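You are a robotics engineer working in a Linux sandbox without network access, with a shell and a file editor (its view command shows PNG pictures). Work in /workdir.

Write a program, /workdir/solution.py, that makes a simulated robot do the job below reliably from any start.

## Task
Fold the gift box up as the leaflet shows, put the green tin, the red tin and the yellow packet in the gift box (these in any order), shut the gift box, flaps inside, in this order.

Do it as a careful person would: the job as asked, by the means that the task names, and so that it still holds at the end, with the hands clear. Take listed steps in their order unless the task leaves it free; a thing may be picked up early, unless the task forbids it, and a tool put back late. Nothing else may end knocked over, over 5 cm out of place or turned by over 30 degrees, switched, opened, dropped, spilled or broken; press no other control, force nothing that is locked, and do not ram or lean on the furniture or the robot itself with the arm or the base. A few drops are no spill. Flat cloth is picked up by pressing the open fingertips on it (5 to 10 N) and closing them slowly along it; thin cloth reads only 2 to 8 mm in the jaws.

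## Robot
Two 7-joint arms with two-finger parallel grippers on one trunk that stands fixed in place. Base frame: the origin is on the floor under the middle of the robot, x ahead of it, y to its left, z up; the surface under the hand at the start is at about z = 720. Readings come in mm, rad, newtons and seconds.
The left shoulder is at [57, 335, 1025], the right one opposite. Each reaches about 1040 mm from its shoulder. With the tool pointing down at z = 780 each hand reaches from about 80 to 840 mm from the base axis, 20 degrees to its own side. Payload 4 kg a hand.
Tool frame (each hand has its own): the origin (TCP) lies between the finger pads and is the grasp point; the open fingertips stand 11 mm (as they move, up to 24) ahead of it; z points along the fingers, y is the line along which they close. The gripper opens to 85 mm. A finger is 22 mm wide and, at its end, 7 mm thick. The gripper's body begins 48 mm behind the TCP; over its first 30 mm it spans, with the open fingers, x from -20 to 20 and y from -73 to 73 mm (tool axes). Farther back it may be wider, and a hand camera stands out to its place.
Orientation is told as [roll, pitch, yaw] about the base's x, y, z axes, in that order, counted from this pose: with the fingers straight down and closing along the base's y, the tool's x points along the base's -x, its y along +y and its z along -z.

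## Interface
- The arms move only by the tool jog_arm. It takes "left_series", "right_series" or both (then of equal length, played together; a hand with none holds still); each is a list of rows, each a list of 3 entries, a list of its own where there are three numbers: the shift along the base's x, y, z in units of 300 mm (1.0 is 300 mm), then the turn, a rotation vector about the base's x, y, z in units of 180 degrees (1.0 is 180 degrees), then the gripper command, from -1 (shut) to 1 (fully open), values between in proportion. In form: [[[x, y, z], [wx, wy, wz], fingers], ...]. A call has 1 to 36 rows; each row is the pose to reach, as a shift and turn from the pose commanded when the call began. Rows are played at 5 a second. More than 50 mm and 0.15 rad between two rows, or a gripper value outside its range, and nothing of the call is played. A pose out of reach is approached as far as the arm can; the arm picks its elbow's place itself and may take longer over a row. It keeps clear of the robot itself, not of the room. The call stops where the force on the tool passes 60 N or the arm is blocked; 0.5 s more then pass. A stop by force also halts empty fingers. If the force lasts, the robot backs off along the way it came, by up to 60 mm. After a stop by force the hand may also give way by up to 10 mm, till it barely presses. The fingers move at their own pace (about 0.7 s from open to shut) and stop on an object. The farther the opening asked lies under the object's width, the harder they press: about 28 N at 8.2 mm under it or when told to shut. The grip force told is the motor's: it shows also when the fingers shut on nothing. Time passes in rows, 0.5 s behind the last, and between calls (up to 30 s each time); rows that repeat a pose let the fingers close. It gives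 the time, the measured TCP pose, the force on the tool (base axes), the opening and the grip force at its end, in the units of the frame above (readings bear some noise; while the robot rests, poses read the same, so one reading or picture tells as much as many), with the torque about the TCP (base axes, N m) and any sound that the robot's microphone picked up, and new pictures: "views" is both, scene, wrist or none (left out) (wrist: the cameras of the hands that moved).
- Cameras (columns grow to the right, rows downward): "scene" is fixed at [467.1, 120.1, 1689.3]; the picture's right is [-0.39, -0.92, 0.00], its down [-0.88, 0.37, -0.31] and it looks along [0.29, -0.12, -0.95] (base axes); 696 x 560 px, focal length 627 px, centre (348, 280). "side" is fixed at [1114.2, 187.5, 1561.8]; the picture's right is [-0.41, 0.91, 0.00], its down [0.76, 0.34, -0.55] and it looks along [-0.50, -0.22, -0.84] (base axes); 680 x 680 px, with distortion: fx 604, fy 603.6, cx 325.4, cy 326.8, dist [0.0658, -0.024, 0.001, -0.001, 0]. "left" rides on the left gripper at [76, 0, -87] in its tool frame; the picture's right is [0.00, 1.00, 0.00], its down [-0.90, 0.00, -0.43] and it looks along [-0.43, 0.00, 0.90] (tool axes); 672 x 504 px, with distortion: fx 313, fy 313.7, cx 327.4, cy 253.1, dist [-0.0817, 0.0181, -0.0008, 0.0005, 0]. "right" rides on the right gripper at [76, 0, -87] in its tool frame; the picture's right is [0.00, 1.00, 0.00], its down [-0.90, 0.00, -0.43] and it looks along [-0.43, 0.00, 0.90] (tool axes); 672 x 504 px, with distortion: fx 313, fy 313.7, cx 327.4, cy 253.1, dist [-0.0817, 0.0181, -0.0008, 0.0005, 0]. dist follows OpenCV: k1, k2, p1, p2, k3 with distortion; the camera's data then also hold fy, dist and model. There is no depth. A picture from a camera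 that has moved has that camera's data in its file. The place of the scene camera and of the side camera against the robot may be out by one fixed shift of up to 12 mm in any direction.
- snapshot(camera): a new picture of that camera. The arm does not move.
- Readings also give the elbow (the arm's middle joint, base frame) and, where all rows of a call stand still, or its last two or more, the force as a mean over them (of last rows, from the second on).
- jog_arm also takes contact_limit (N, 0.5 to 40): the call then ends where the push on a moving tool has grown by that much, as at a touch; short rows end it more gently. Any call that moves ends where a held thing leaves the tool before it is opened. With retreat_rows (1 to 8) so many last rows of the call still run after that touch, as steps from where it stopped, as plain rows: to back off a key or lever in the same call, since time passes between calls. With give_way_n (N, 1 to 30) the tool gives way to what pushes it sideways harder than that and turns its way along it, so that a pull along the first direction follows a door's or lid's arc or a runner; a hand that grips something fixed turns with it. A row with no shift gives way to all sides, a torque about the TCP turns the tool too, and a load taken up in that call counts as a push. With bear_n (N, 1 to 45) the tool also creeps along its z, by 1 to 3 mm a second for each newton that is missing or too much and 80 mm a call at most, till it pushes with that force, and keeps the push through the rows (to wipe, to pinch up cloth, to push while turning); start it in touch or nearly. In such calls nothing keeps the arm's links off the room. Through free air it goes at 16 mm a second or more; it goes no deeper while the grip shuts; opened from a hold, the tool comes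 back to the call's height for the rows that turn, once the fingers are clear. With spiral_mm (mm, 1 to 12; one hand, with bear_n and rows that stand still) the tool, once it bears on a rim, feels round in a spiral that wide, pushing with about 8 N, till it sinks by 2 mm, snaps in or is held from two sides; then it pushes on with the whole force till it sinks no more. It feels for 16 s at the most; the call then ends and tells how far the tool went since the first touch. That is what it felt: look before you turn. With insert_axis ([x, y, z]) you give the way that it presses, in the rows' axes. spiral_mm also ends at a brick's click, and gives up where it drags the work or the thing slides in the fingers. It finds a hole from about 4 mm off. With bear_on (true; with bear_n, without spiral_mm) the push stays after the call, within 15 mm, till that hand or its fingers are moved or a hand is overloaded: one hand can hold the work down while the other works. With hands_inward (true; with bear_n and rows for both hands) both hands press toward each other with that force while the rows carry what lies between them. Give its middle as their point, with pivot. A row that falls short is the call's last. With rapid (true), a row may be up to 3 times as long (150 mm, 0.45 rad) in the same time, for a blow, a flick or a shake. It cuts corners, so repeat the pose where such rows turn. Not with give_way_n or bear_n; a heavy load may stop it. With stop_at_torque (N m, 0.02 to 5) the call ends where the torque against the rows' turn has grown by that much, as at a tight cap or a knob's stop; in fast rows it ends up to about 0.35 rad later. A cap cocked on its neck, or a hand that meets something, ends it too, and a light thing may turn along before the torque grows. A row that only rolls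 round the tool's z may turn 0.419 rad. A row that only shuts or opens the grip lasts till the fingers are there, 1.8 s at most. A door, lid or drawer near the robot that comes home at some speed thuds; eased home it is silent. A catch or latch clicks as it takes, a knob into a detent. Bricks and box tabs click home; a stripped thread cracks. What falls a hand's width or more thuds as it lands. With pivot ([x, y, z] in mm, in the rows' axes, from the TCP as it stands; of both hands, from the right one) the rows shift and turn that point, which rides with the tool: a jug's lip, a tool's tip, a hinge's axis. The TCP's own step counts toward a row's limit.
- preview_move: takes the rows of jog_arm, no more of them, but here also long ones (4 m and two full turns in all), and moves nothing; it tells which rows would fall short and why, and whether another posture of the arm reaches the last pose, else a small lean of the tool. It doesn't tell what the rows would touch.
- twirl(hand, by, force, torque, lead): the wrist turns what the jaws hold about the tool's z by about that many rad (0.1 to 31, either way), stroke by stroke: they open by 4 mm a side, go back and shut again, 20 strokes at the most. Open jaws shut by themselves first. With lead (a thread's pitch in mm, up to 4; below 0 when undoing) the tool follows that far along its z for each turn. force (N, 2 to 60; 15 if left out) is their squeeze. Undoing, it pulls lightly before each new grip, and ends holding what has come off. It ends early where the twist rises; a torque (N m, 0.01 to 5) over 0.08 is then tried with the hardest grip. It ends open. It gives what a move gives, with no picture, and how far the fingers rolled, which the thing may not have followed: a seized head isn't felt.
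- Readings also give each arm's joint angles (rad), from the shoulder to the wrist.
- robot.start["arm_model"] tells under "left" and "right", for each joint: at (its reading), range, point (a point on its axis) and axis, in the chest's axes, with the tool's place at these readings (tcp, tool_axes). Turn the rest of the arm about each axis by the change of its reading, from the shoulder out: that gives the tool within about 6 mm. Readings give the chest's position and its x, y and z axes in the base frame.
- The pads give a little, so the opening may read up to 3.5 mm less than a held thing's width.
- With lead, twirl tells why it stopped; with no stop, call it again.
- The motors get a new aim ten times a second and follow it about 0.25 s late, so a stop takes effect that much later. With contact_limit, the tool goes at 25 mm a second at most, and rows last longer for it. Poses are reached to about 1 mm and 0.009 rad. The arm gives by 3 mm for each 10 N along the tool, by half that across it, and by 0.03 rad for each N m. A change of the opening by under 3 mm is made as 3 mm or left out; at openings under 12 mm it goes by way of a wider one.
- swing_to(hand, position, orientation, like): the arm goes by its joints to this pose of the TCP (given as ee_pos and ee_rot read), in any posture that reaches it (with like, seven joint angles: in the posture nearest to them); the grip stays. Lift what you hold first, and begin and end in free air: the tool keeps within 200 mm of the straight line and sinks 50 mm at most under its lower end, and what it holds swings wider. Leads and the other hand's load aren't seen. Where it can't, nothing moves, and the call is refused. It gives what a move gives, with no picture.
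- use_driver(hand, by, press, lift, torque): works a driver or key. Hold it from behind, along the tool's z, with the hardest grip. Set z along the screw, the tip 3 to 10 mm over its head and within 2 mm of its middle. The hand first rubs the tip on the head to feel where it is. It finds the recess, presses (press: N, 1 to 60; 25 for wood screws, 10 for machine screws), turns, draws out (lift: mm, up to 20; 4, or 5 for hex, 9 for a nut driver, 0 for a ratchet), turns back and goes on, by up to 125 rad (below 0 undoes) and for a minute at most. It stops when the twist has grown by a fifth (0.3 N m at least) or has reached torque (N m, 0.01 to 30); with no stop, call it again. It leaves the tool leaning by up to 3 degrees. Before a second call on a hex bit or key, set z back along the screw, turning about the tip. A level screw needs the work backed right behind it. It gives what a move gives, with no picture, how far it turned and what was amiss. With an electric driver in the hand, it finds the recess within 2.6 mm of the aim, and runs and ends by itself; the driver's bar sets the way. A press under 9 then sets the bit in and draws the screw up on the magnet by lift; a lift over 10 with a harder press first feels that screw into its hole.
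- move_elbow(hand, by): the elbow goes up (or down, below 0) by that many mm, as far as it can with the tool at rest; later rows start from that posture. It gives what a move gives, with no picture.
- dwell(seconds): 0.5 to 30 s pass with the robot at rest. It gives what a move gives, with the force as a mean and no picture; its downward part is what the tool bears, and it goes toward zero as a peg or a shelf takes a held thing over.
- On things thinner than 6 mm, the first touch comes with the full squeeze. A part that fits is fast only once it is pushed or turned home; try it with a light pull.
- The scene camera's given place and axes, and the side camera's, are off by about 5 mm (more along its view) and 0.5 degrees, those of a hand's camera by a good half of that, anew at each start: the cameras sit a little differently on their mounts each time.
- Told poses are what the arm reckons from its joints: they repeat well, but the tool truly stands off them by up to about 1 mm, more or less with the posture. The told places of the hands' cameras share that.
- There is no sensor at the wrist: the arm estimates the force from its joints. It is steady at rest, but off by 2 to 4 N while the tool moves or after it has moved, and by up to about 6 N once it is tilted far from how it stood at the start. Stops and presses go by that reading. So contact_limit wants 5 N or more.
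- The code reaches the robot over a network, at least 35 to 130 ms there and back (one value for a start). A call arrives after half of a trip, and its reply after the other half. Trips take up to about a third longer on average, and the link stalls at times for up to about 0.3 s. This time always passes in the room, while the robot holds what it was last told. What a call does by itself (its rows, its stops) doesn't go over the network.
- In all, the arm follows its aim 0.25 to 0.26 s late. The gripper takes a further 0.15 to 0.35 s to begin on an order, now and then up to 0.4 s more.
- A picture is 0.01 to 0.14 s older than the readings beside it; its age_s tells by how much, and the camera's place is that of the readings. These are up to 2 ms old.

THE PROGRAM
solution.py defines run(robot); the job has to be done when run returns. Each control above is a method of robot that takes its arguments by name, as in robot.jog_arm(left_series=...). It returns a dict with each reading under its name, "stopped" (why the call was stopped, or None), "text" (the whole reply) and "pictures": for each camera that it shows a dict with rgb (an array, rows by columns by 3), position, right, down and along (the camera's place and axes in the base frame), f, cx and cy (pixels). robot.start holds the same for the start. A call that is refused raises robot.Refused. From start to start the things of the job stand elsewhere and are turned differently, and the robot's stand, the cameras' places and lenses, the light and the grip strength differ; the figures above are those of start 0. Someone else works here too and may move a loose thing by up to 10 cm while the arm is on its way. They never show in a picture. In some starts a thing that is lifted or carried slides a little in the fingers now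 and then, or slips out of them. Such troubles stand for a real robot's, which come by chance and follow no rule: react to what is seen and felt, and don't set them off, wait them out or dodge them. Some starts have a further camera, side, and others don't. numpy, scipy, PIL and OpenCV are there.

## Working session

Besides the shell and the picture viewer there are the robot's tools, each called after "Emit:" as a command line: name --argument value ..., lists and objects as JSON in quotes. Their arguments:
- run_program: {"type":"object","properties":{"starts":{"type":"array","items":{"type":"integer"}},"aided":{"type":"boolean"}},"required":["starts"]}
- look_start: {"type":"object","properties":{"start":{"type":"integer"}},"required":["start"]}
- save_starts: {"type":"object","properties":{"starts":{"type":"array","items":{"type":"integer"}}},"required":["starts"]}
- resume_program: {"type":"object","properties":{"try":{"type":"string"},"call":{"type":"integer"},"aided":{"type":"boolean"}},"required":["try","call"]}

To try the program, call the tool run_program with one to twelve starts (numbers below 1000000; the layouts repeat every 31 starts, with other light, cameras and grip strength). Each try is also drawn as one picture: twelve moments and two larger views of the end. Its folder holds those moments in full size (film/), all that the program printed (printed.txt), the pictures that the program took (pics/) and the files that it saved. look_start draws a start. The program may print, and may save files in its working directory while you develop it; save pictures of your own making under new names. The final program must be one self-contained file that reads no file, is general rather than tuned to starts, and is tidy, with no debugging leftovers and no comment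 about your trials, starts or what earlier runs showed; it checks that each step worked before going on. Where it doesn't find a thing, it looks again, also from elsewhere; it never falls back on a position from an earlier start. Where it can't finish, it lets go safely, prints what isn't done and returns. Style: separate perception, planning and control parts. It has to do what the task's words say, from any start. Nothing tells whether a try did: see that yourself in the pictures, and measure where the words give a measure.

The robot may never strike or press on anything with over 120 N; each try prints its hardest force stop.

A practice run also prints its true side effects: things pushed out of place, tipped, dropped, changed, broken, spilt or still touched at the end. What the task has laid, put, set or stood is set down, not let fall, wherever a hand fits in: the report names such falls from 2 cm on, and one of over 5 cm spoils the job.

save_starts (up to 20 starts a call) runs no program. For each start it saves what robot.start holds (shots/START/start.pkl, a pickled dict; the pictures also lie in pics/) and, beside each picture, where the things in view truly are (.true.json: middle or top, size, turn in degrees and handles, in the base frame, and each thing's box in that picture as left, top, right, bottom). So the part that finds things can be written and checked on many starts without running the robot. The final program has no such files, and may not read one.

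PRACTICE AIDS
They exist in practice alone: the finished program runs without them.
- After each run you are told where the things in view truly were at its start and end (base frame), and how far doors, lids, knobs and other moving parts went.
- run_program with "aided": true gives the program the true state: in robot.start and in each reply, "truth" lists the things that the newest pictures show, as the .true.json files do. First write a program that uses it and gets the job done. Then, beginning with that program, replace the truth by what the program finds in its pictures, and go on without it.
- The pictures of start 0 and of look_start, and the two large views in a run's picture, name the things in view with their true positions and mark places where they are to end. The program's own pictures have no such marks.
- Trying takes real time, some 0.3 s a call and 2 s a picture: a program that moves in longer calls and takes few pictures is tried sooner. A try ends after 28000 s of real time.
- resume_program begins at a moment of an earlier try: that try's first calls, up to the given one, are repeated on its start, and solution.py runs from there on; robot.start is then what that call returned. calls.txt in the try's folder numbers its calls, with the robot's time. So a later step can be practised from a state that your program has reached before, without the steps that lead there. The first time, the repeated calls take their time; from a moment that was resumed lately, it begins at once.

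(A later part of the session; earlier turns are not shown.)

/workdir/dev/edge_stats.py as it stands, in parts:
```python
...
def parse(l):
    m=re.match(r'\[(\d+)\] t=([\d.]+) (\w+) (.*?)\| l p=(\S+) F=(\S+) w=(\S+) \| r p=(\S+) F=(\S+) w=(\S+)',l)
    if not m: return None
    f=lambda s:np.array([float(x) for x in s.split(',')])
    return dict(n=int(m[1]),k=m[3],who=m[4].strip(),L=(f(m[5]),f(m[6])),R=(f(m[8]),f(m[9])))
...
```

```bash
cd /workdir && sed -n 1020,1500p final.py
```

```text
        origin, self.out, self.inward = self.box.crease(name)
        self.origin = vec(*origin[:2], TABLE)
        self.rot = tool(camera * self.out, camera * lean)

    def place(self, out, inward, height, width):
        return pose(self.origin + out * self.out + inward * self.inward + height * UP, self.rot, width)

    def swung(self, angle, width=22.0):
        """The outer finger's pad on the ear."""
        return self.place(44 * cosd(angle) + HALF * sind(angle) + PAD,
                          44 * sind(angle) - HALF * cosd(angle) + width / 2, 12, width)

    def squeezed(self, angle, slack):
        """The inner finger on the ear, and the outer one slack off the side wall."""
        gap = HALF + PAD * abs(sind(angle)) + 6.5 * abs(cosd(angle))
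        pad = 43 * sind(angle) - gap * cosd(angle) - 6.5
        width = float(np.clip(pad + HALF + slack, 15, 80))
        return self.place(43 * cosd(angle) + gap * sind(angle), pad - width / 2, 25, width)

    def entry(self):
        return self.place(56, min((self.found - self.origin) @ self.inward, 0), 12, 50)

    def bend(self):
        return ([self.swung(0, 35)] + [self.swung(a) for a in range(0, 81, 8)]
                + [self.place(75, 50, 20, 30), self.place(75, -12, 25, 35)]
                + [self.squeezed(a, np.interp(a, (115, 145), (35, 0))) for a in np.arange(20, self.angle + 1, 10)])

    def release(self):
        back = [self.squeezed(a, np.interp(a, (70, 100), (15, 0))) for a in np.arange(self.angle, 59, -10)]
        return back + [raised(back[-1], 45)]

    def outline(self):
        return [self.entry(), self.swung(80), self.place(75, 50, 20, 30), self.squeezed(90, 35),
                self.squeezed(120, 30), self.squeezed(self.angle, 0), self.release()[-1]]

    def shapes(self):
        return [self.box.folded({self.name: a}) for a in (45, 90, 135)]


class Rolling:
    """Poses that scoop the front wall up with one finger, then pinch the inner wall down against it.

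    The tabs drag over the floor to their slots. That takes the whole grip, so the inner finger goes
    down past the wall's free edge and pushes on the edge itself.
    """

    ALONG = -12.0
    DOUBLED = 9.6
    PALM_LEAN = 52.0

    def __init__(self, box, lean):
        self.box, self.lean = box, lean
        self.side = box.way(-1, 0)

    def shape(self, front, roll):
        inner = min(roll, 80 + roll / 18)
        return self.box.folded({"front": front, "top": roll - inner, "inner": inner})

    def between(self, outer, inner, lean=0.0):
        """The pose with one fingertip at each of two points."""
        ahead = np.cross(unit(inner - outer), self.box.way(1, 0))
        rot = np.column_stack([self.side, np.cross(ahead, self.side), ahead])
        return pose((inner + outer) / 2, turn(rot[:, 1], lean) @ rot, np.linalg.norm(inner - outer))

    def on_front(self, front, height=33.0):
        return self.shape(front, 0).point("front", self.ALONG, -76.5 - height, -HALF)

    def scoop(self, outer, width=84.0):
        return self.between(outer, outer + width * (cosd(56) * self.box.way(0, 1) + sind(56) * UP))

    def pinch(self, roll):
        """The inner finger stays near the free edge, where it has the most leverage."""
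        inner = self.shape(90, roll).point("inner", self.ALONG, -136.3 - np.interp(roll, (70, 85), (33, 41)), -HALF)
        outer = self.on_front(90, min(33, inner[2] - TABLE - HALF))
        return raised(self.between(outer, inner, self.lean * ramp(roll, 90, 130)), -5 * ramp(roll, 80, 110))

    def astride(self, height, width, lean=None):
        """The outer finger flat on the front wall, and the fingers' lowest corners at a height over the box's floor."""
        lean = self.lean if lean is None else lean
        outer = self.on_front(90, HALF + height + PAD * sind(lean))
        return *self.between(outer, outer + self.box.way(0, max(width, self.DOUBLED)), lean)[:2], width

    def pressed(self, height, width=0.0):
        """The hand lies so far over that its palm bears on the wall's top."""
        return self.astride(height, width, self.PALM_LEAN)

    def low(self):
        return self.scoop(self.box.point("base", self.ALONG, -76.5 - 58, 12))

    def entry(self):
        position, rot, width = self.low()
        return position - 35 * rot[:, 2], rot, width

    def bend(self):
        return ([self.low()] + [self.scoop(self.on_front(front)) for front in range(30, 91, 10)]
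                + [self.scoop(self.on_front(90), width) for width in (75, 65, 58, 58)]
                + [self.pinch(roll) for roll in range(70, 141, 5)]
                + [self.astride(height, 39) for height in (12, 8, 4, 0, -2)]
                + [self.astride(-1, width) for width in (35, 31, 26, 21, 15, 0, 0, 0, 0)])

    def lean_over(self):
        return [self.astride(0, 0, lean) for lean in np.linspace(self.lean, self.PALM_LEAN, 12)]

    def release(self):
        return [self.pressed(8, 11)] + [self.pressed(14, 30)] * 3 + [self.pressed(75, 30)]

    def outline(self):
        return [self.entry(), self.scoop(self.on_front(90)), self.pinch(125), self.astride(0, 46), self.pressed(5)]

    def shapes(self):
        return [self.shape(90, roll) for roll in (75, 135)]


def on_face(box, name, depth, rot, width):
    """The pose in which the fingertips bear on a panel's outer face, so far from its crease."""
    origin, way, normal = box.crease(name)
    return pose(origin + depth * way - (HALF + PAD * abs(rot[:, 0] @ normal)) * normal, rot, width)


class Erecting:
    """Poses that lift the lid by its overhanging flap till the back wall stands."""

    def __init__(self, box):
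        self.box = box
        self.out = box.way(0, 1)
        self.rot = tool(self.out, 35)

    def shape(self, back):
        give = ramp(back, 0, 12)
        return self.box.folded({"back": back, "lid": 9 * give, "flap": self.box.angles["flap"] + 8 * give})

    def at(self, back, gap=0.0):
        position, rot, width = on_face(self.shape(back), "flap", 18, self.rot, 40)
        return position + gap * self.out, rot, width

    def entry(self):
        return self.at(0, 35)

    def bend(self):
        return [self.at(0, 5), self.at(0, -2)] + [self.at(back) for back in (2, 4, 7, 10, *range(15, 91, 5))]

    def release(self):
        return [self.at(back) for back in range(85, 34, -10)] + [self.at(35, 60)]

    def outline(self):
        return [self.entry(), self.at(45), self.at(90), self.at(35, 60)]

    def shapes(self):
        return [self.shape(back) for back in (45, 90)]


class Shutting:
    """Poses that shut the lid. The right hand brings it over, and backs the box while the left one tucks the flap in."""

    FLAP = 27.0                         # how far from its crease the flap is pushed

    def __init__(self, box):
        self.box = box
        self.front = tool(box.way(0, -1), 25)

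    def shape(self, lid, flap=None):
        return self.box.folded({"back": 90, "lid": lid, "flap": flap or self.box.angles["flap"]})

    def behind(self, upper, lower):
        """The right hand with one fingertip at each of two points."""
        side = self.box.way(-1, 0)
        ahead = np.cross(unit(lower - upper), self.box.way(1, 0))
        rot = np.column_stack([side, np.cross(ahead, side), ahead])
        return pose((upper + lower) / 2, rot, np.linalg.norm(upper - lower))

    def under(self, back, depth, width, gap=0.0):
        """The upper finger alone on the lid, which is still in line with the back wall."""
        upper = self.box.folded({"back": back, "lid": 0}).point("lid", 0, 129.5 + depth, -HALF - 7) + gap * self.box.way(0, 1)
        return self.behind(upper, upper + width * (sind(25) * self.box.way(0, 1) - cosd(25) * UP))

    def astride(self, lid):
        """One finger on the lid and one behind the back wall."""
        shape = self.shape(lid)
        upper = shape.point("lid", 0, 129.5 + 48, -HALF)
        lower = shape.point("back", 0, 76.5 + 35, -HALF - 14 * (1 - ramp(lid, 5, 40)))
        return self.behind(upper, lower)

    def on_wall(self):
        """The left hand's fingertips on the front wall's top."""
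        return pose(self.box.point("base", 0, -71, 58), self.front, 0, (-PAD, 0))

    def on_flap(self, lid, flap, gap=0.0):
        position, rot, width = on_face(self.shape(lid, flap), "flap", self.FLAP, self.front, 0)
        return position - gap * rot[:, 2], rot, width

    def on_lid(self, lid, gap=0.0):
        return raised(on_face(self.shape(lid), "lid", 118, self.front, 0), gap)

    def entry(self):
        return self.under(self.box.angles["back"] - 3, 125, 12, 70)

    def bring_over(self):
        return ([self.entry()] + [self.under(back, np.interp(back, (40, 90), (125, 70)), np.interp(back, (50, 90), (12, 50)))
                                  for back in np.linspace(self.box.angles["back"], 90, 12)]
                + [self.astride(lid) for lid in (*range(10, 51, 5), 50)])

    def to_flap(self, now):
        position, rot = now
        flap = self.box.angles["flap"]
        return ([(position + 2 * UP, rot, 0)] + [(position - back * rot[:, 2], rot, 0) for back in (20, 85)]
                + [self.on_flap(48, flap, 35), self.on_flap(48, flap, 5)])

    def tuck(self):
        return [{"left": [self.on_flap(lid, flap)] * 3, "right": [self.astride(lid)] * 3}
                for lid, flap in ((50, 72), (53, 90), (57, 108), (62, 122), (67, 124), (72, 120), (78, 112))]

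    def off_flap(self):
        return [self.on_flap(78, 100), self.on_flap(78, 85), self.on_flap(78, 85, 60)]

    def press_home(self):
        return {"left": [self.on_lid(78, 25)] + [self.on_lid(lid) for lid in (78, 85, 91, 91)],
                "right": [self.astride(lid) for lid in (78, 78, 78, 78, 82, 87, 87)]}

    def right_off(self):
        position, rot, width = self.astride(87)
        return [(position - back * rot[:, 2], rot, width + 15) for back in (15, 80)]

    def left_off(self):
        return [self.on_lid(88), self.on_lid(84), self.on_lid(80, 80)]


class Sliding:
    """Poses that pinch a standing wall and slide the box to a goal. It first goes away from the items' board."""

    def __init__(self, box, wall, goal, camera_side):
        self.wall, self.camera_side = wall, camera_side
        self.stages = [box.placed(box.x + k * (goal.x - box.x), box.y + (k if goal.y > box.y else min(1, 2 * k)) * (goal.y - box.y),
                                  box.yaw + k * wrap(goal.yaw - box.yaw)) for k in np.linspace(0, 1, 11)]

    def pinch(self, box, width):
        origin, up, normal = box.crease(self.wall)
        side = np.cross(normal, up) * np.sign(np.cross(normal, up) @ self.camera_side)
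        return pose(origin + 26 * up, np.column_stack([side, np.cross(-up, side), -up]), width)

    def entry(self):
        return self.pinch(self.stages[0], 50)

    def grasp(self):
        return [self.pinch(self.stages[0], width) for width in (35, 20, 8, 0, 0, 0, 0)]

    def carry(self):
        return [self.pinch(stage, 0) for stage in self.stages]

    def release(self):
        poses = [self.pinch(self.stages[-1], width) for width in (0, 20, 30, 30, 30)]
        return poses + [raised(poses[-1], 60)]


SLOTS = {"green tin": (-43, 39), "red tin": (-43, -23), "yellow packet": (30, 2)}
LANDING = (5, 2)                        # a tin is set down where the fingers have room, then pushed to its slot


class Carrying:
    """Poses that take an item by its sides and set it down on the box's floor."""

    LIFT = 72.0

    def __init__(self, item, box, spot, side, lean):
        self.item, self.box = item, box
        bite = (3 + PAD * sind(lean)) * UP
        self.tips = item.position + bite, box.floor(*spot) + bite
        self.rots = tool(side, -lean), tool(box.way(-1, 0), -lean)

    def at(self, part, height, slack):
        """The pose at this part of the way, with the fingers so much wider than the item."""
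        rot = Rotation.from_rotvec(part * rotvec(self.rots[1] @ self.rots[0].T)).as_matrix() @ self.rots[0]
        tip = self.tips[0] + part * (self.tips[1] - self.tips[0]) + height * UP
        return pose(tip, rot, self.item.width + max(slack, 0))[0], rot, self.item.width + slack

    def entry(self):
        return self.at(0, 0, 22)

    def grasp(self):
        return [self.at(0, 0, slack) for slack in (10, 0, -10, -10, -10, -10)]

    def carry(self):
        return [self.at(0, 15, -10)] + [self.at(part, self.LIFT, -10) for part in np.linspace(0, 1, 7)]

    def lower(self, part):
        return [self.at(part, height, -10) for height in (self.LIFT, 40, 15, 5, -0.5, -0.5)]

    def release(self, part, height):
        return [self.at(part, height, 9)] * 4 + [self.at(part, height + 25, 9), self.at(part, self.LIFT, 9)]

    def outline(self):
        return [self.entry(), *self.carry(), self.at(1, 0, 9)]


class Nudging:
    """Poses that push an item along with two fingers."""

    def __init__(self, item, goal, side, lean):
        self.item, self.goal = item, vec(*goal[:2], item.position[2])
        self.way = unit(self.goal - item.position)
        self.rot = tool(side * self.way, side * lean)
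        self.width = 20.0 if item.round else 36.0
        self.behind = item.reach(self.way) - 2 * item.round + PAD + 14 * np.tan(np.radians(max(lean, 0)))
        self.bite = 3 + PAD * abs(sind(lean))

    def at(self, position, gap=0.0, height=0.0):
        return pose(position - (self.behind + gap) * self.way + (self.bite + height) * UP, self.rot, self.width)

    def entry(self):
        return self.at(self.item.position, 7)

    def push(self):
        return [self.at(self.goal)] * 2

    def release(self):
        return [self.at(self.goal, 5), self.at(self.goal, 5, 70)]

    def outline(self):
        return [self.entry(), self.at(self.goal)]


def fits_inside(box, hand_pose):
    """Whether both fingers find room between the box's walls."""
    position, rot, width = hand_pose
    return all((abs(box.local(position + side * (width / 2 + 13) * rot[:, 1])[:2]) < (72, 60)).all() for side in (1, -1))


def fits_between(items, hand_pose):
    """Whether both fingers come down clear of these items."""
    position, rot, width = hand_pose
    corners = [position + rot @ vec(x, side * (width / 2 + y), tip_ahead(width) - z)
               for x, side, y, z in product((-PAD, 0, PAD), (1, -1), (0, 13), (0, 15))]
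    return all(item.gap(corner) > 2 for item in items for corner in corners)


def moves_for(item, box, hand):
    """The moves that would take an item toward its place in the box, the best first."""
    slot, offset = SLOTS[item.name], (SHOULDER[hand] - item.position) * vec(1, 1, 0)
    if item.round:
        spot, way = LANDING, unit(offset)
        grips = [(turn(UP, angle) @ -way, lean) for angle in (0, 25, -25, 50, -50, 75, -75, 90) for lean in range(0, 31, 5)]
    else:
        spot, way = slot, np.cross(UP, item.long) * np.sign(np.cross(UP, item.long) @ offset)
        grips = [(side, lean) for lean in range(0, 31, 5) for side in (item.long, -item.long)]
    carries = (Carrying(item, box, spot, *grip) for grip in grips)
    if box.holds(item.position):
        nudges = (Nudging(item, box.floor(*slot), 1, -lean) for lean in range(0, 26, 5) if item.round)
        return (plan for plan in chain(nudges, carries) if fits_inside(box, plan.entry()))
    nearer = item.position + way * max(np.linalg.norm(offset) - 670, 25) / max(way @ unit(offset), 0.7)
    draws, card = (Nudging(item, nearer, -1, lean) for lean in range(10, 51, 5)), card_balls(box)
    return (plan for plan in chain(carries, draws) if clearance(balls(hand, plan.entry()), card) > 0)


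def work_places(edge, items):
    """Where the box is folded, and where it is filled and shut: near the table's edge, clear of the items' board."""
    row = max((a.position - b.position for a in items for b in items), key=np.linalg.norm)
    nearest = min(item.position[1] for item in items)
    board = nearest - 50 * abs(unit(row)).sum()
    x = max(edge + 90, 482)
    return Box(x, min(-220, board - 238), 180), Box(x, min(-70, board - 100, nearest - 165), 180)


def within_reach(hand, arm, poses):
    """Whether one posture of the arm serves for all the poses."""
    if max(stretch(hand, p) for p in poses) > REACH + 10:
        return False
    joints = arm.posture(*poses[0][:2])
    for position, rot, _ in poses:
        joints, miss = arm.solve(position, rot, joints, 0)
        if miss > 1 or abs(arm.strain(joints)).max() > 0.96:
            return False
    return True


def easy_turn(hand, arm, hand_pose):
    """The pose, turned a little if the wrist's roll would be at its limit."""
    position, rot, width = hand_pose
    options = [(position, turn(UP, angle) @ rot, width) for angle in (0, 20, -20)]
    return next((option for option in options if within_reach(hand, arm, [option])), hand_pose)


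def viewpoint(hand, spot, camera_side):
    return above(hand, (spot, tool(camera_side), 85.0), OVERVIEW)


def viewpoints(box, side):
    """Poses from which the hands' cameras see the box from two opposite corners."""
    box = box.placed(box.x, box.y, 180 + np.clip(wrap(box.yaw - 180), -40, 40))
    return {"left": viewpoint("left", box.floor(0, -130), box.way(side, 0)),
            "right": viewpoint("right", box.floor(0, 200), box.way(-side, 0))}


def share_work(arms, plans, spots, tried):
    """Picks the plan, the hand for it and the other hand's hold that leave the most room.

    tried are the ranks of plans that have failed; others are preferred to them.
    Returns the choice's merit, the plan's rank, the working hand and the holding pose.
    """
    best, holds = (-np.inf, None, None, None), {}
    for (rank, plan), hand in product(enumerate(plans), HANDS):
        costs = [1.5 * rank + 8 * tried.count(rank) + 2 * order + (0.3 * plan.lever(spot) if isinstance(plan, Raising) else 0)
                 for order, spot in enumerate(spots)]
        work = plan.outline()
        work = [above(hand, work[0]), *work, above(hand, work[-1])]
        if best[0] > 48 - min(costs) or not all(within_reach(hand, arms[hand], path) for path in (work, work[:2] + plan.bend())):
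            continue
        work += [p for end in (work[0], work[-1]) for p in straight(end, parked(hand, end), 6)[:4]]
        worker, card = joined([balls(hand, p) for p in work]), joined([card_balls(box) for box in plan.shapes()])
        for order, cost in enumerate(costs):
            if best[0] < 48 - cost:
                if (hand, order) not in holds:
                    holds[hand, order] = Holds(other(hand), arms[other(hand)], spots[order])
                merit, touch = holds[hand, order].best(worker, card)
                best = max(best, (merit - cost, rank, hand, touch), key=lambda choice: choice[0])
    return best


# ----------------------------------------------------------------------------
# Control
# ----------------------------------------------------------------------------
class Hands:
    """Moves the two hands through poses given as (position, rotation, opening)."""

    def __init__(self, robot):
        self.robot = robot
        self.reading = robot.start
        self.arms = {hand: Arm(robot.start, hand) for hand in HANDS}
        self.aim = {hand: (*self.measured(hand), round(self.opening(hand))) for hand in HANDS}

    def measured(self, hand):
        return measured_pose(self.reading, hand)

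    def force(self, hand):
        return vec(*self.reading[hand + "_contact_force"])

    def opening(self, hand):
        return self.reading[hand + "_width"]

    def call(self, control, **arguments):
        try:
            self.reading = control(**arguments)
        except self.robot.Refused as refusal:
            raise Trouble(str(refusal)) from refusal

    def rows(self, hand, poses, step, spin):
        rows = [self.aim[hand]]
        for goal in poses:
            need = max(np.linalg.norm(goal[0] - rows[-1][0]) / step, np.linalg.norm(rotvec(goal[1] @ rows[-1][1].T)) / spin)
            rows += straight(rows[-1], goal, int(np.ceil(max(need, 1) - 1e-6)))
        return rows[1:]

    def play(self, rows, **limits):
        """One call. Returns how many rows were played, and what ended the call early, if anything."""
        series = {}
        for hand, part in rows.items():
            position, rot, _ = self.aim[hand]
            series[hand + "_series"] = [[((p - position) / 300).tolist(), (rotvec(r @ rot.T) / np.pi).tolist(),
                                         float(np.clip(w / 42.5 - 1, -1, 1))] for p, r, w in part]
        self.call(self.robot.jog_arm, **series, **limits)
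        reason = self.reading["stopped"] or next((line for line in self.reading["text"].splitlines()
                                                  if "short by" in line), None)
        last = re.search(r"row (\d+)", reason or "")
        played = int(last.group(1)) if last else len(part)
        self.aim.update({hand: part[played - 1] for hand, part in rows.items()})
        if reason:
            for hand in HANDS if self.reading["stopped"] else rows:
                self.aim[hand] = (*self.measured(hand), self.aim[hand][2])
        return played, reason

    def move(self, paths, step=40.0, spin=0.13, may_stop=False, **limits):
        """Plays one path a hand. Returns whether they were played to their end.

        Card that slips between the fingers, or a pose that is missed by little, does not end the paths.
        """
        setbacks, still = 0, {hand: self.aim[hand] for hand in HANDS if hand not in paths}
        while True:
            rows = {hand: self.rows(hand, poses, step, spin) for hand, poses in paths.items()}
            total = max(map(len, rows.values()))
            size = min(total, 36, int(3.0 / spin))
            played, reason = self.play({hand: (r + r[-1:] * total)[:size] for hand, r in rows.items()}, **limits)
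            if reason:
                setbacks += 1
```

```bash
cd /workdir && sed -n 1500,2015p final.py
```

```text
                setbacks += 1
                short = re.search(r"short by ([\d.]+) mm and ([\d.]+) rad", reason)
                slight = "left the tool" in reason or short and float(short[1]) < 4 and float(short[2]) < 0.15
                if may_stop and not short:
                    return False
                if not slight or setbacks > 12:
                    raise Trouble(reason)
                for hand, aim in still.items():
                    self.restore(hand, aim)
            if played >= total:
                return True
            paths = {hand: r[played:] or r[-1:] for hand, r in rows.items()}

    def restore(self, hand, aim):
        """A stop leaves both hands slack. This makes one push as it did before."""
        for _ in range(4):
            if np.linalg.norm(self.aim[hand][0] - aim[0]) > 1:
                self.play({hand: self.rows(hand, [aim], 10, 0.1)})

    def near(self, hand, goal):
        """Comes down to a little above a pose, and gives the fingers time to open."""
        self.move({hand: [raised(goal, 70)] * 3})

    def feel_down(self, hand, goal):
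        """Goes the last of the way slowly, and gives up if the fingers meet anything."""
        self.move({hand: [goal]}, step=10, contact_limit=15)

    def press(self, hand, goal, newtons, rest):
        """Goes down to a pose that lies in the work, then corrects it till the hand pushes straight down that hard."""
        self.move({hand: [goal]}, step=6)
        for _ in range(3):
            missing = newtons * UP - (self.force(hand) - rest)
            if np.linalg.norm(missing) < 5:
                break
            position = self.measured(hand)[0]
            give = position - self.aim[hand][0] + np.clip(0.6 * missing, -10, 10)
            give *= min(1.0, 29 / np.linalg.norm(give))
            self.move({hand: [(position - give, *goal[1:])]}, step=6)

    def wait(self, seconds):
        self.call(self.robot.dwell, seconds=seconds)

    def rise(self, hand):
        if self.aim[hand][0][2] < TRAVEL - 1:
            self.move({hand: [above(hand, self.aim[hand])]})

    def swing(self, hand, position, rot):
        """Goes by the joints to a pose, into a posture that suits it."""
        orientation = Rotation.from_matrix(rot @ TOOL_DOWN).as_euler("xyz")
        self.call(self.robot.swing_to, hand=hand, position=position.tolist(), orientation=orientation.tolist(),
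                  like=self.arms[hand].posture(position, rot).tolist())
        if self.reading["stopped"]:
            self.aim[hand] = (*self.measured(hand), self.aim[hand][2])
            raise Trouble(self.reading["stopped"])
        self.aim[hand] = (position, rot, self.aim[hand][2])

    def straight_way(self, hand, goal):
        """The joint angles in which a straight move to goal would end, or None if that way isn't free."""
        arm, joints = self.arms[hand], vec(*self.reading[hand + "_joint angles"])
        body = balls(other(hand), self.aim[other(hand)])
        for step in self.rows(hand, [goal], 50, 0.25):
            joints, miss = arm.solve(*step[:2], joints, 0)
            if miss > 1 or abs(arm.strain(joints)).max() > 0.97 or clearance(balls(hand, step), body) < 25:
                return None
        return joints

    def hover(self, hand, goal, height=TRAVEL):
        """Rises, travels and stops above a pose."""
        self.rise(hand)
        goal = above(hand, goal, height)
        joints = self.straight_way(hand, goal)
        if joints is not None and abs(joints - self.arms[hand].posture(*goal[:2])).max() < 0.5:
            self.move({hand: [goal]})
            return
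        try:
            self.swing(hand, *goal[:2])
        except Trouble:
            self.park(hand)
            self.swing(hand, *goal[:2])
        self.aim[hand] = goal

    def park(self, hand):
        self.rise(hand)
        goal = parked(hand, self.aim[hand])
        if np.linalg.norm(goal[0] - self.aim[hand][0]) < 10:
            return
        if self.straight_way(hand, goal) is None:
            self.swing(hand, *easy_turn(hand, self.arms[hand], goal)[:2])
        else:
            self.move({hand: [goal]})

    def withdraw(self, hand, wider):
        """Comes off whatever the hand touches, wherever it stands."""
        position, rot = self.measured(hand)
        width = min(self.opening(hand) + wider, 85)
        if position[2] < TRAVEL - 20:
            self.move({hand: [(position, rot, width)] * 4 + [(position - 30 * rot[:, 2] + 30 * UP, rot, width)]}, step=15)
        self.park(hand)


class Lookout:
    """Takes the hands' cameras to where they see what is wanted."""

    def __init__(self, hands, eyes):
        self.hands, self.eyes = hands, eyes
        self.sightings = []

    @property
    def box(self):
        return self.eyes.known

    def look_from(self, poses):
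        hands = self.hands
        poses = {hand: easy_turn(hand, hands.arms[hand], goal) for hand, goal in poses.items()}
        for hand in sorted(poses, key=lambda hand: hands.aim[hand][0][2]):
            if clearance(balls(hand, poses[hand]), balls(other(hand), hands.aim[other(hand)])) < 50:
                hands.park(other(hand))
            hands.hover(hand, poses[hand], OVERVIEW)
        hands.move({hand: [goal] for hand, goal in poses.items()})
        return self.eyes.views()

    def survey(self):
        """Finds the flat blank and the items, and calibrates the cameras."""
        for _ in range(4):
            rough, first = self.eyes.blank(), self.eyes.views()
            looks = [first] + [self.look_from(viewpoints(rough, side)) for side in (-1, 1)]
            if self.eyes.calibrate(rough, looks):
                return [self.item(name, sum(looks, [])) for name in Item.SIZES]
            for hand in HANDS:
                self.hands.park(hand)
        raise Trouble("the blank is not to be seen")

    def expect(self, place):
        """The box is next looked for at this place."""
        self.eyes.known = self.box.placed(place.x, place.y, place.yaw)

    def inspect(self, creases=()):
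        """Looks the box over with both hands free, from further corners if that leaves doubt."""
        earlier = []
        for side in (1, -1, 1, -1, 1):
            aimed = self.box
            views = self.look_from(viewpoints(aimed, side))
            sure, centred = self.eyes.read_box(earlier + views, creases), self.box.near(aimed, 40, 15)
            if sure and centred:
                return self.box
            earlier = views if centred and not earlier else []
        raise Trouble("the box is not clearly seen")

    def confirm(self):
        """Looks again before a hand comes down."""
        if not self.eyes.unmoved():
            raise Trouble("the box has been moved")

    def item(self, name, views=None):
        """Finds an item. If it is not in view, the hands look where it was last, then all over the table."""
        spots = [item.position for item in self.sightings if item.name == name][-1:]
        spots += [vec(self.eyes.edge + x, y, TABLE) for y in (250, 0, -300) for x in (100, 280)]
        item = self.eyes.item(name, views)
        while not item and spots:
            spot = spots.pop(0)
            hand = HANDS[int(spot[1] < -150)]
            self.hands.park(other(hand))
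            item = self.eyes.item(name, self.look_from({hand: viewpoint(hand, spot, -X)}))
        if not item:
            raise Trouble(f"the {name} is not to be seen")
        self.sightings.append(item)
        return item


class Folder:
    """The hand movements that fold the box. Each begins and ends with both hands free."""

    def __init__(self, hands, lookout):
        self.hands, self.lookout = hands, lookout
        self.holder = None
        self.tried = []

    def hold(self, hand, touch, newtons=34):
        """Presses the card straight down with shut fingers."""
        self.hands.hover(hand, touch)
        self.lookout.confirm()
        self.holder = hand
        self.hands.near(hand, touch)
        self.hands.feel_down(hand, raised(touch, 8))
        self.hands.press(hand, raised(touch, -0.45 * newtons), newtons, self.hands.force(hand))

    def let_go(self):
        """The working hand goes out of the way, then the holding one lifts off."""
        hands, hand = self.hands, self.holder
        hands.park(other(hand))
        now = (*hands.measured(hand), hands.aim[hand][2])
        hands.move({hand: [raised(now, 2), raised(now, 12), raised(now, 70)]})
        self.holder = None
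        hands.rise(hand)

    def back_off(self):
        """Takes both hands away after a mishap, the working one first."""
        holder, self.holder = self.holder, None
        for hand in 2 * sorted(HANDS, key=lambda hand: hand == holder):
            try:
                self.hands.withdraw(hand, 0 if hand == holder else 20)
            except Trouble:
                pass

    def come_down(self, hand, entry):
        self.hands.hover(hand, entry)
        self.lookout.confirm()
        self.hands.near(hand, entry)
        self.hands.feel_down(hand, entry)

    def pick_edge(self, hand, plan):
        """Takes a flat edge up on a finger, pushing it hard enough to keep it there. Returns the way on.

        A finger that has ridden over the edge feels no push. It then comes in again, lower.
        """
        if plan.found() > 16:
            return plan.arc(max(plan.found() - 15, plan.first()), plan.angle)
        hands = self.hands
        for sink in (0.3 * UP, 1.4 * UP, 2.4 * UP):
            hands.move({hand: shifted(plan.approach(), -sink)}, step=4)
            rest = hands.force(hand)
            hands.move({hand: shifted([plan.at_edge(plan.PRELOAD, plan.ON_TABLE)], -sink)}, step=4)
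            inward = plan.PRELOAD + np.clip(0.5 * (12 - (hands.force(hand) - rest) @ plan.out), -2, 6)
            hands.move({hand: shifted(plan.hand_over(inward), -sink)})
            push = (hands.force(hand) - rest) @ plan.out
            if push > 3.5:
                inward += np.clip(0.5 * (9 - push), 0, 4)
                return shifted(plan.bend(), (plan.PRELOAD - inward) * plan.out - sink)
            hands.move({hand: plan.retreat(inward)}, step=8)
        raise Trouble("the finger rides over the edge")

    def choose(self, plans, spots):
        box = self.lookout.box
        return share_work(self.hands.arms, plans(box), [box.floor(*spot) for spot in spots], self.tried)

    def take_places(self, plans, spots):
        """One hand holds the box at one of the spots, the other goes to begin one of the plans. Returns the latter two."""
        _, rank, hand, touch = self.choose(plans, spots)
        if touch is None:
            raise Trouble("there is no way to hold the box while folding it")
        plan = plans(self.lookout.box)[rank]
        self.hands.park(hand)
        self.hold(other(hand), touch)
        self.tried.append(rank)
        self.come_down(hand, plan.entry())
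        return hand, plan

    def fold(self, plans, spots, seconds=12):
        """Bends a crease, keeps it bent for some seconds so that it sets, and lets it spring back."""
        hands = self.hands
        hand, plan = self.take_places(plans, spots)
        hands.move({hand: self.pick_edge(hand, plan) if isinstance(plan, Raising) else plan.bend()}, spin=0.08)
        hands.wait(seconds)
        hands.move({hand: plan.release()})
        self.let_go()

    def draw_nearer(self, x):
        """Pushes the flat blank toward the robot till its base is at x."""
        hands, hand, box = self.hands, "right", self.lookout.box
        distance = (x - box.x) / box.way(1, 0)[0]
        for lean, camera in product((10, 20, 30), (1, -1)):
            plan = Drawing(box, camera, lean)
            if distance > 15 and within_reach(hand, hands.arms[hand], plan.push(distance)):
                hands.park(other(hand))
                self.come_down(hand, plan.entry())
                hands.move({hand: plan.push(distance)}, step=10)
                self.lookout.expect(Box(*box.floor(distance, 0)[:2], box.yaw))
                self.lookout.inspect()
                return

    def fold_side(self, name, nearest=None):
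        """If the blank lies too far off for a firm hold, it is first drawn nearer, up to x = nearest."""
        def plans(box):
            return [Raising(box, name, 156, offset, pitch) for pitch in (20, 5, -5) for offset in (0, -35, 35)]

        sign = 1 if name.startswith("near") else -1
        spots = [(u * sign, v) for u in (-15, -45) for v in (0, -40, 40)]
        if nearest and self.choose(plans, spots)[0] < 35:
            self.draw_nearer(nearest)
        self.fold(plans, spots)

    def fold_ear(self, name):
        u = -30 if name.startswith("near") else 30
        spots = [(u, 0), (u, -40)] if "back" in name else [(u, 30), (u, -10), (1.6 * u, -40)]
        self.fold(lambda box: [Tucking(box, name, camera, lean) for lean in (0, 10, 20) for camera in (1, -1)], spots, 10)

    def curl_front(self):
        """The front wall is held down meanwhile, or else its crease might give in place of the top one."""
        self.fold(lambda box: [Curling(box, pitch, camera) for pitch in (20, 30) for camera in (1, -1)], [(0, -88)], 8)

    def lift_front(self):
        self.fold(lambda box: [Lifting(box, camera, lean) for lean in (0, 15, 30) for camera in (1, -1)], [(0, 35)], 5)

    def roll_front(self):
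        """Rolls the inner wall over and presses its tabs home."""
        hands = self.hands
        hand, plan = self.take_places(lambda box: [Rolling(box, lean) for lean in (15, 30)], [(0, 35)])
        rest = hands.force(hand)
        hands.move({hand: plan.bend()}, spin=0.08)
        for height in (5, 10):
            if hands.opening(hand) > 12:
                hands.move({hand: [plan.astride(height, 0)] * 3})
        if hands.opening(hand) > 20:
            raise Trouble("the inner wall does not come down")
        hands.move({hand: plan.lean_over()}, spin=0.08)
        hands.press(hand, plan.pressed(-12), 32, rest)
        hands.move({hand: plan.release()})
        self.let_go()

    def fold_wing(self, name):
        u = -25 if name.startswith("near") else 25
        self.fold(lambda box: [Raising(box, name, 168, 0, pitch) for pitch in (20, 5, -5)],
                  [(u, 205), (1.8 * u, 190), (1.8 * u, 160)])

    def fold_flap(self):
        self.fold(lambda box: [Raising(box, "flap", 100, 0, pitch) for pitch in (20, 5, -5)],
                  [(0, 170), (0, 150)])

    def erect_back(self):
        self.fold(lambda box: [Erecting(box)], [(0, 0), (0, -20)], 6)

    def slide(self, hand, wall, goal, camera_side):
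        hands, plan = self.hands, Sliding(self.lookout.box, wall, goal, camera_side)
        hands.park(other(hand))
        self.come_down(hand, plan.entry())
        hands.move({hand: plan.grasp()})
        if not 1 < hands.opening(hand) < 15:
            raise Trouble("the wall is not in the fingers")
        hands.move({hand: plan.carry()}, step=20)
        hands.move({hand: plan.release()})
        self.lookout.expect(goal)

    def shut(self):
        hands, plan = self.hands, Shutting(self.lookout.box)
        hands.park("right")
        self.hold("left", plan.on_wall(), 20)
        hands.hover("right", plan.entry())
        self.lookout.confirm()
        hands.move({"right": plan.bring_over()}, spin=0.08)
        hands.move({"left": plan.to_flap(hands.measured("left"))})
        self.holder = None
        for stage in plan.tuck():
            hands.move(stage)
        hands.move({"left": plan.off_flap()})
        hands.move(plan.press_home(), step=20)
        hands.wait(10)
        hands.move({"right": plan.right_off()})
        hands.move({"left": plan.left_off()}, step=10)


class Packer:
    """The left hand's movements that fill the box."""

    HAND = "left"

    def __init__(self, hands, lookout):
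        self.hands, self.lookout = hands, lookout
        self.shifts = dict.fromkeys(SLOTS, 0)

    def choose(self, item):
        """The next move for an item. None once it lies in the box, in its slot or as near to it as it can be got."""
        box, arm = self.lookout.box, self.hands.arms[self.HAND]
        inside = box.holds(item.position)
        if inside and (np.linalg.norm(box.local(item.position)[:2] - SLOTS[item.name]) < 8 or self.shifts[item.name] > 3):
            return None
        others = [seen for name in SLOTS if name != item.name for seen in [self.lookout.eyes.item(name)] if seen]
        for plan in moves_for(item, box, self.HAND):
            if fits_between(others, plan.entry()) and within_reach(self.HAND, arm, plan.outline()):
                return plan
        if not inside:
            raise Trouble(f"the {item.name} is out of reach")
        return None

    def packed(self, name):
        item = self.lookout.item(name)
        inside = self.lookout.box.holds(item.position)
        self.shifts[name] += inside
        return inside and self.choose(item) is None

    def holding(self, item):
        return abs(self.hands.opening(self.HAND) - item.width) < 6

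    def set_down(self, plan, part):
        """Lowers the item till it rests on the floor or on another item, and only then lets go."""
        hands, hand = self.hands, self.HAND
        hands.move({hand: plan.lower(part)}, step=12, may_stop=True, contact_limit=15)
        height = hands.measured(hand)[0][2] - plan.at(part, 0, 0)[0][2]
        if height > Item.HEIGHT + 7:
            raise Trouble(f"the {plan.item.name} does not come down")
        hands.move({hand: plan.release(part, max(height, 0))})

    def carry(self, plan):
        """An item that cannot be set down in the box is put back."""
        hands, hand = self.hands, self.HAND
        hands.move({hand: plan.grasp()})
        if not self.holding(plan.item):
            raise Trouble(f"the {plan.item.name} is not in the fingers")
        try:
            if not hands.move({hand: plan.carry()}, step=25, may_stop=True) or not self.holding(plan.item):
                raise Trouble(f"the {plan.item.name} was not carried to the box")
            self.lookout.confirm()
            self.set_down(plan, 1)
        except Trouble:
            if self.holding(plan.item):
                hands.move({hand: [above(hand, hands.aim[hand], plan.at(0, plan.LIFT, 0)[0][2])]})
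                self.set_down(plan, 0)
            raise

    def nudge(self, plan):
        self.hands.move({self.HAND: plan.push()}, step=8)
        self.hands.move({self.HAND: plan.release()})

    def checked(self, plan):
        """The plan, corrected by a new look at its item."""
        new = self.choose(self.lookout.eyes.item(plan.item.name) or plan.item)
        if type(new) is not type(plan) or np.linalg.norm(new.entry()[0] - plan.entry()[0]) > 20:
            raise Trouble(f"the {plan.item.name} is not where it was")
        return new

    def advance(self, name):
        """One move that takes an item toward its place."""
        hands, hand = self.hands, self.HAND
        plan = self.choose(self.lookout.item(name))
        if not plan:
            return
        hands.park(other(hand))
        hands.hover(hand, plan.entry())
        plan = self.checked(plan)
        hands.near(hand, plan.entry())
        plan = self.checked(plan)
        hands.move({hand: [raised(plan.entry(), 62)]})
        hands.feel_down(hand, plan.entry())
        (self.carry if isinstance(plan, Carrying) else self.nudge)(plan)


class Job:
    """The steps of the job in their order, each with its check."""

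    def __init__(self, robot):
        self.hands = Hands(robot)
        self.lookout = Lookout(self.hands, Eyes(robot, self.hands))
        self.folder, self.packer = Folder(self.hands, self.lookout), Packer(self.hands, self.lookout)
        self.place = self.slide = None

    def stages(self):
        return [("fold the side walls", self.fold_sides), ("fold the front wall", self.fold_front),
                ("fold the lid", self.fold_lid), ("put the items in", self.fill), ("shut the box", self.shut)]

    def achieve(self, what, action, done, creases=()):
        """Repeats an action till it is seen to have worked. A box that has strayed is first slid back."""
        self.folder.tried = []
        for attempt in range(6 if creases else 9):
            try:
                if self.place and not self.lookout.box.near(self.place, *((8, 3) if attempt and creases else (25, 6))):
                    self.slide(self.place)
                    self.lookout.inspect()
                action()
            except Trouble as trouble:
                print(f"While trying to {what}: {trouble}")
                self.folder.back_off()
            if done(self.lookout.inspect(creases)):
                return
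        raise Trouble(f"could not {what}")

    def bend(self, name, least, action, *also):
        self.achieve(f"fold the {name}", lambda: action(name), lambda box: box.angles[name] > least, (name, *also))

    def move_box(self, place, hand, wall, camera_side):
        self.place, self.slide = None, lambda goal: self.folder.slide(hand, wall, goal, camera_side)
        self.achieve("slide the box", lambda: self.slide(place), lambda box: box.near(place, 15, 5))
        self.place = place

    def fold_sides(self):
        items = self.lookout.survey()
        place = work_places(self.lookout.eyes.edge, items)[0]
        self.bend("near side", 80, lambda name: self.folder.fold_side(name, place.x), "near back ear", "near front ear")
        self.move_box(place, "right", "near side", Y)
        self.bend("far side", 80, self.folder.fold_side, "far back ear", "far front ear")
        for name in ("near back ear", "far back ear", "far front ear", "near front ear"):
            self.bend(name, 72, self.folder.fold_ear)

    def fold_front(self):
        for what, action, done in (
                ("raise the inner wall", self.folder.curl_front, lambda box: box.angles["top"] + box.angles["inner"] > 40),
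                ("raise the front wall", self.folder.lift_front, lambda box: box.angles["front"] > 16),
                ("lock the front wall", self.folder.roll_front, lambda box: box.angles["front"] > 80)):
            self.achieve(what, action, done, ("front", "top"))

    def fold_lid(self):
        for name in Item.SIZES:
            self.lookout.item(name)
        self.move_box(work_places(self.lookout.eyes.edge, self.lookout.sightings)[1], "left", "front", -X)
        for name in ("near wing", "far wing"):
            self.bend(name, 85, self.folder.fold_wing)
        self.achieve("fold the flap", self.folder.fold_flap, lambda box: box.angles["flap"] > 42, ("flap",))
        self.achieve("raise the lid", self.folder.erect_back, lambda box: box.angles["back"] > 22, ("back",))

    def fill(self):
        for name in Item.SIZES:
            self.achieve(f"put the {name} in", lambda: self.packer.advance(name), lambda box: self.packer.packed(name))

    def shut(self):
        self.achieve("shut the lid", self.folder.shut, lambda box: box.angles["back"] + box.angles["lid"] > 170, ("back", "lid"))


def run(robot):
    job = Job(robot)
    stages = job.stages()
    try:
        while stages:
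            stages[0][1]()
            stages.pop(0)
    except Exception as trouble:
        print(f"Stopped: {trouble}. Not done: {', '.join(name for name, _ in stages)}.")
    finally:
        job.folder.back_off()
```

```bash
cd /workdir && cp final.py dev/final_060.py && awk 'length>120{print NR": "length}' final.py | wc -l && awk 'length>120{print NR": "$0}' final.py; python -m pyflakes final.py 2>&1 | head; python - <<'E'
import ast,re
src=open('final.py').read()
t=ast.parse(src)
names=[n.name for n in ast.walk(t) if isinstance(n,(ast.FunctionDef,ast.ClassDef))]
names+=[x.id for n in t.body if isinstance(n,ast.Assign) for x in ast.walk(n.targets[0]) if isinstance(x,ast.Name)]
for n in sorted(set(names)):
    if len(re.findall(r'\b'+n+r'\b',src))<2 and not n.startswith('__'): print('unused',n)
E
```

```text
31
176:         return np.hypot(along, across) - self.width / 2 if self.round else max(along - self.length / 2, across - self.width / 2)
246:             maps = cv2.initUndistortRectifyMap(matrix, vec(*picture["dist"]), None, matrix, self.size[::-1], cv2.CV_32FC1)
268:         return np.concatenate([(pixels - self.centre) / self.focal, np.ones((*pixels.shape[:-1], 1))], axis=-1) @ self.axes
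310:                      for count in [int(np.linalg.norm(b - a) / spacing)] for part in (np.arange(count) + 0.5) / max(count, 1)])
339:         return ~((part > 0) & (part < 1) & (abs(local[..., 2:]) > 1) & (hit > BOUNDS[:, 0]) & (hit < BOUNDS[:, 1])).all(axis=2).any(axis=1)
370:         keep = (sample(mask, along((2.0, 4.5, 7.0)), 1.0).max(axis=1) < 0.5) & (sample(view.plain, along((-3.0, 3.0))).min(axis=1) > 0.5)
428:     spread = vec(30, 30, 10, *[s for name in cameras for s in ([3, 3, 4, 0.25, 0.25, 0.25] if name in HANDS else [7, 7, 9, 0.4, 0.4, 0.4])])
472:         starts = sorted((vec(*p) for p in product(range(440, 800, 70), range(-380, 180, 70), range(0, 360, 30))), key=score)[-5:]
505:     """Searches some creases over their whole range. Also returns by how much the first one's angle beats all far from it."""
513:         box = max((bent(box, dict(zip(names, pair))) for pair in product(angles_of(names[0], 15), angles_of(names[1], 15))), key=score)
559:     yellow = (tint > 0.18 * warm) & (warm > tint + 0.05) & (cv2.dilate(np.uint8(green & (warm < tint)), np.ones((7, 7))) == 0)
566:     likely = cv2.morphologyEx(cv2.morphologyEx(likely, cv2.MORPH_OPEN, np.ones((3, 3))), cv2.MORPH_CLOSE, np.ones((5, 5)))
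577:         rim = np.array(list(product((-0.5, 0.5), (-0.5, 0.5), (0,)))) * vec(item.length, item.width, 0) @ turn(UP, item.yaw).T
604:     start = max((vec(*middle[:2], yaw) for middle in starts for yaw in range(0, 180, 15)), key=lambda v: score(v, TABLE + 4))
638:             cameras = [name for name in self.errors if name not in HANDS or reading[name + "_ee_pos"][2] > TABLE + lowest]
917:         return ([self.at_edge(inward, self.ON_TABLE)] + [self.at_edge(inward, roll, 8, roll) for roll in (2, 4, 6, 8, 10)]
1172:     """Poses that shut the lid. The right hand brings it over, and backs the box while the left one tucks the flap in."""
1192:         upper = self.box.folded({"back": back, "lid": 0}).point("lid", 0, 129.5 + depth, -HALF - 7) + gap * self.box.way(0, 1)
1217:         return ([self.entry()] + [self.under(back, np.interp(back, (40, 90), (125, 70)), np.interp(back, (50, 90), (12, 50)))
1251:         self.stages = [box.placed(box.x + k * (goal.x - box.x), box.y + (k if goal.y > box.y else min(1, 2 * k)) * (goal.y - box.y),
1343:     return all((abs(box.local(position + side * (width / 2 + 13) * rot[:, 1])[:2]) < (72, 60)).all() for side in (1, -1))
1359:         grips = [(turn(UP, angle) @ -way, lean) for angle in (0, 25, -25, 50, -50, 75, -75, 90) for lean in range(0, 31, 5)]
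1419:         costs = [1.5 * rank + 8 * tried.count(rank) + 2 * order + (0.3 * plan.lever(spot) if isinstance(plan, Raising) else 0)
1423:         if best[0] > 48 - min(costs) or not all(within_reach(hand, arms[hand], path) for path in (work, work[:2] + plan.bend())):
1466:             need = max(np.linalg.norm(goal[0] - rows[-1][0]) / step, np.linalg.norm(rotvec(goal[1] @ rows[-1][1].T)) / spin)
1596:             self.move({hand: [(position, rot, width)] * 4 + [(position - 30 * rot[:, 2] + 30 * UP, rot, width)]}, step=15)
1736:         """One hand holds the box at one of the spots, the other goes to begin one of the plans. Returns the latter two."""
1784:         self.fold(lambda box: [Tucking(box, name, camera, lean) for lean in (0, 10, 20) for camera in (1, -1)], spots, 10)
1863:         if inside and (np.linalg.norm(box.local(item.position)[:2] - SLOTS[item.name]) < 8 or self.shifts[item.name] > 3):
1983:                 ("raise the inner wall", self.folder.curl_front, lambda box: box.angles["top"] + box.angles["inner"] > 40),
2002:         self.achieve("shut the lid", self.folder.shut, lambda box: box.angles["back"] + box.angles["lid"] > 170, ("back", "lid"))
python3.13: No module named pyflakes
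```

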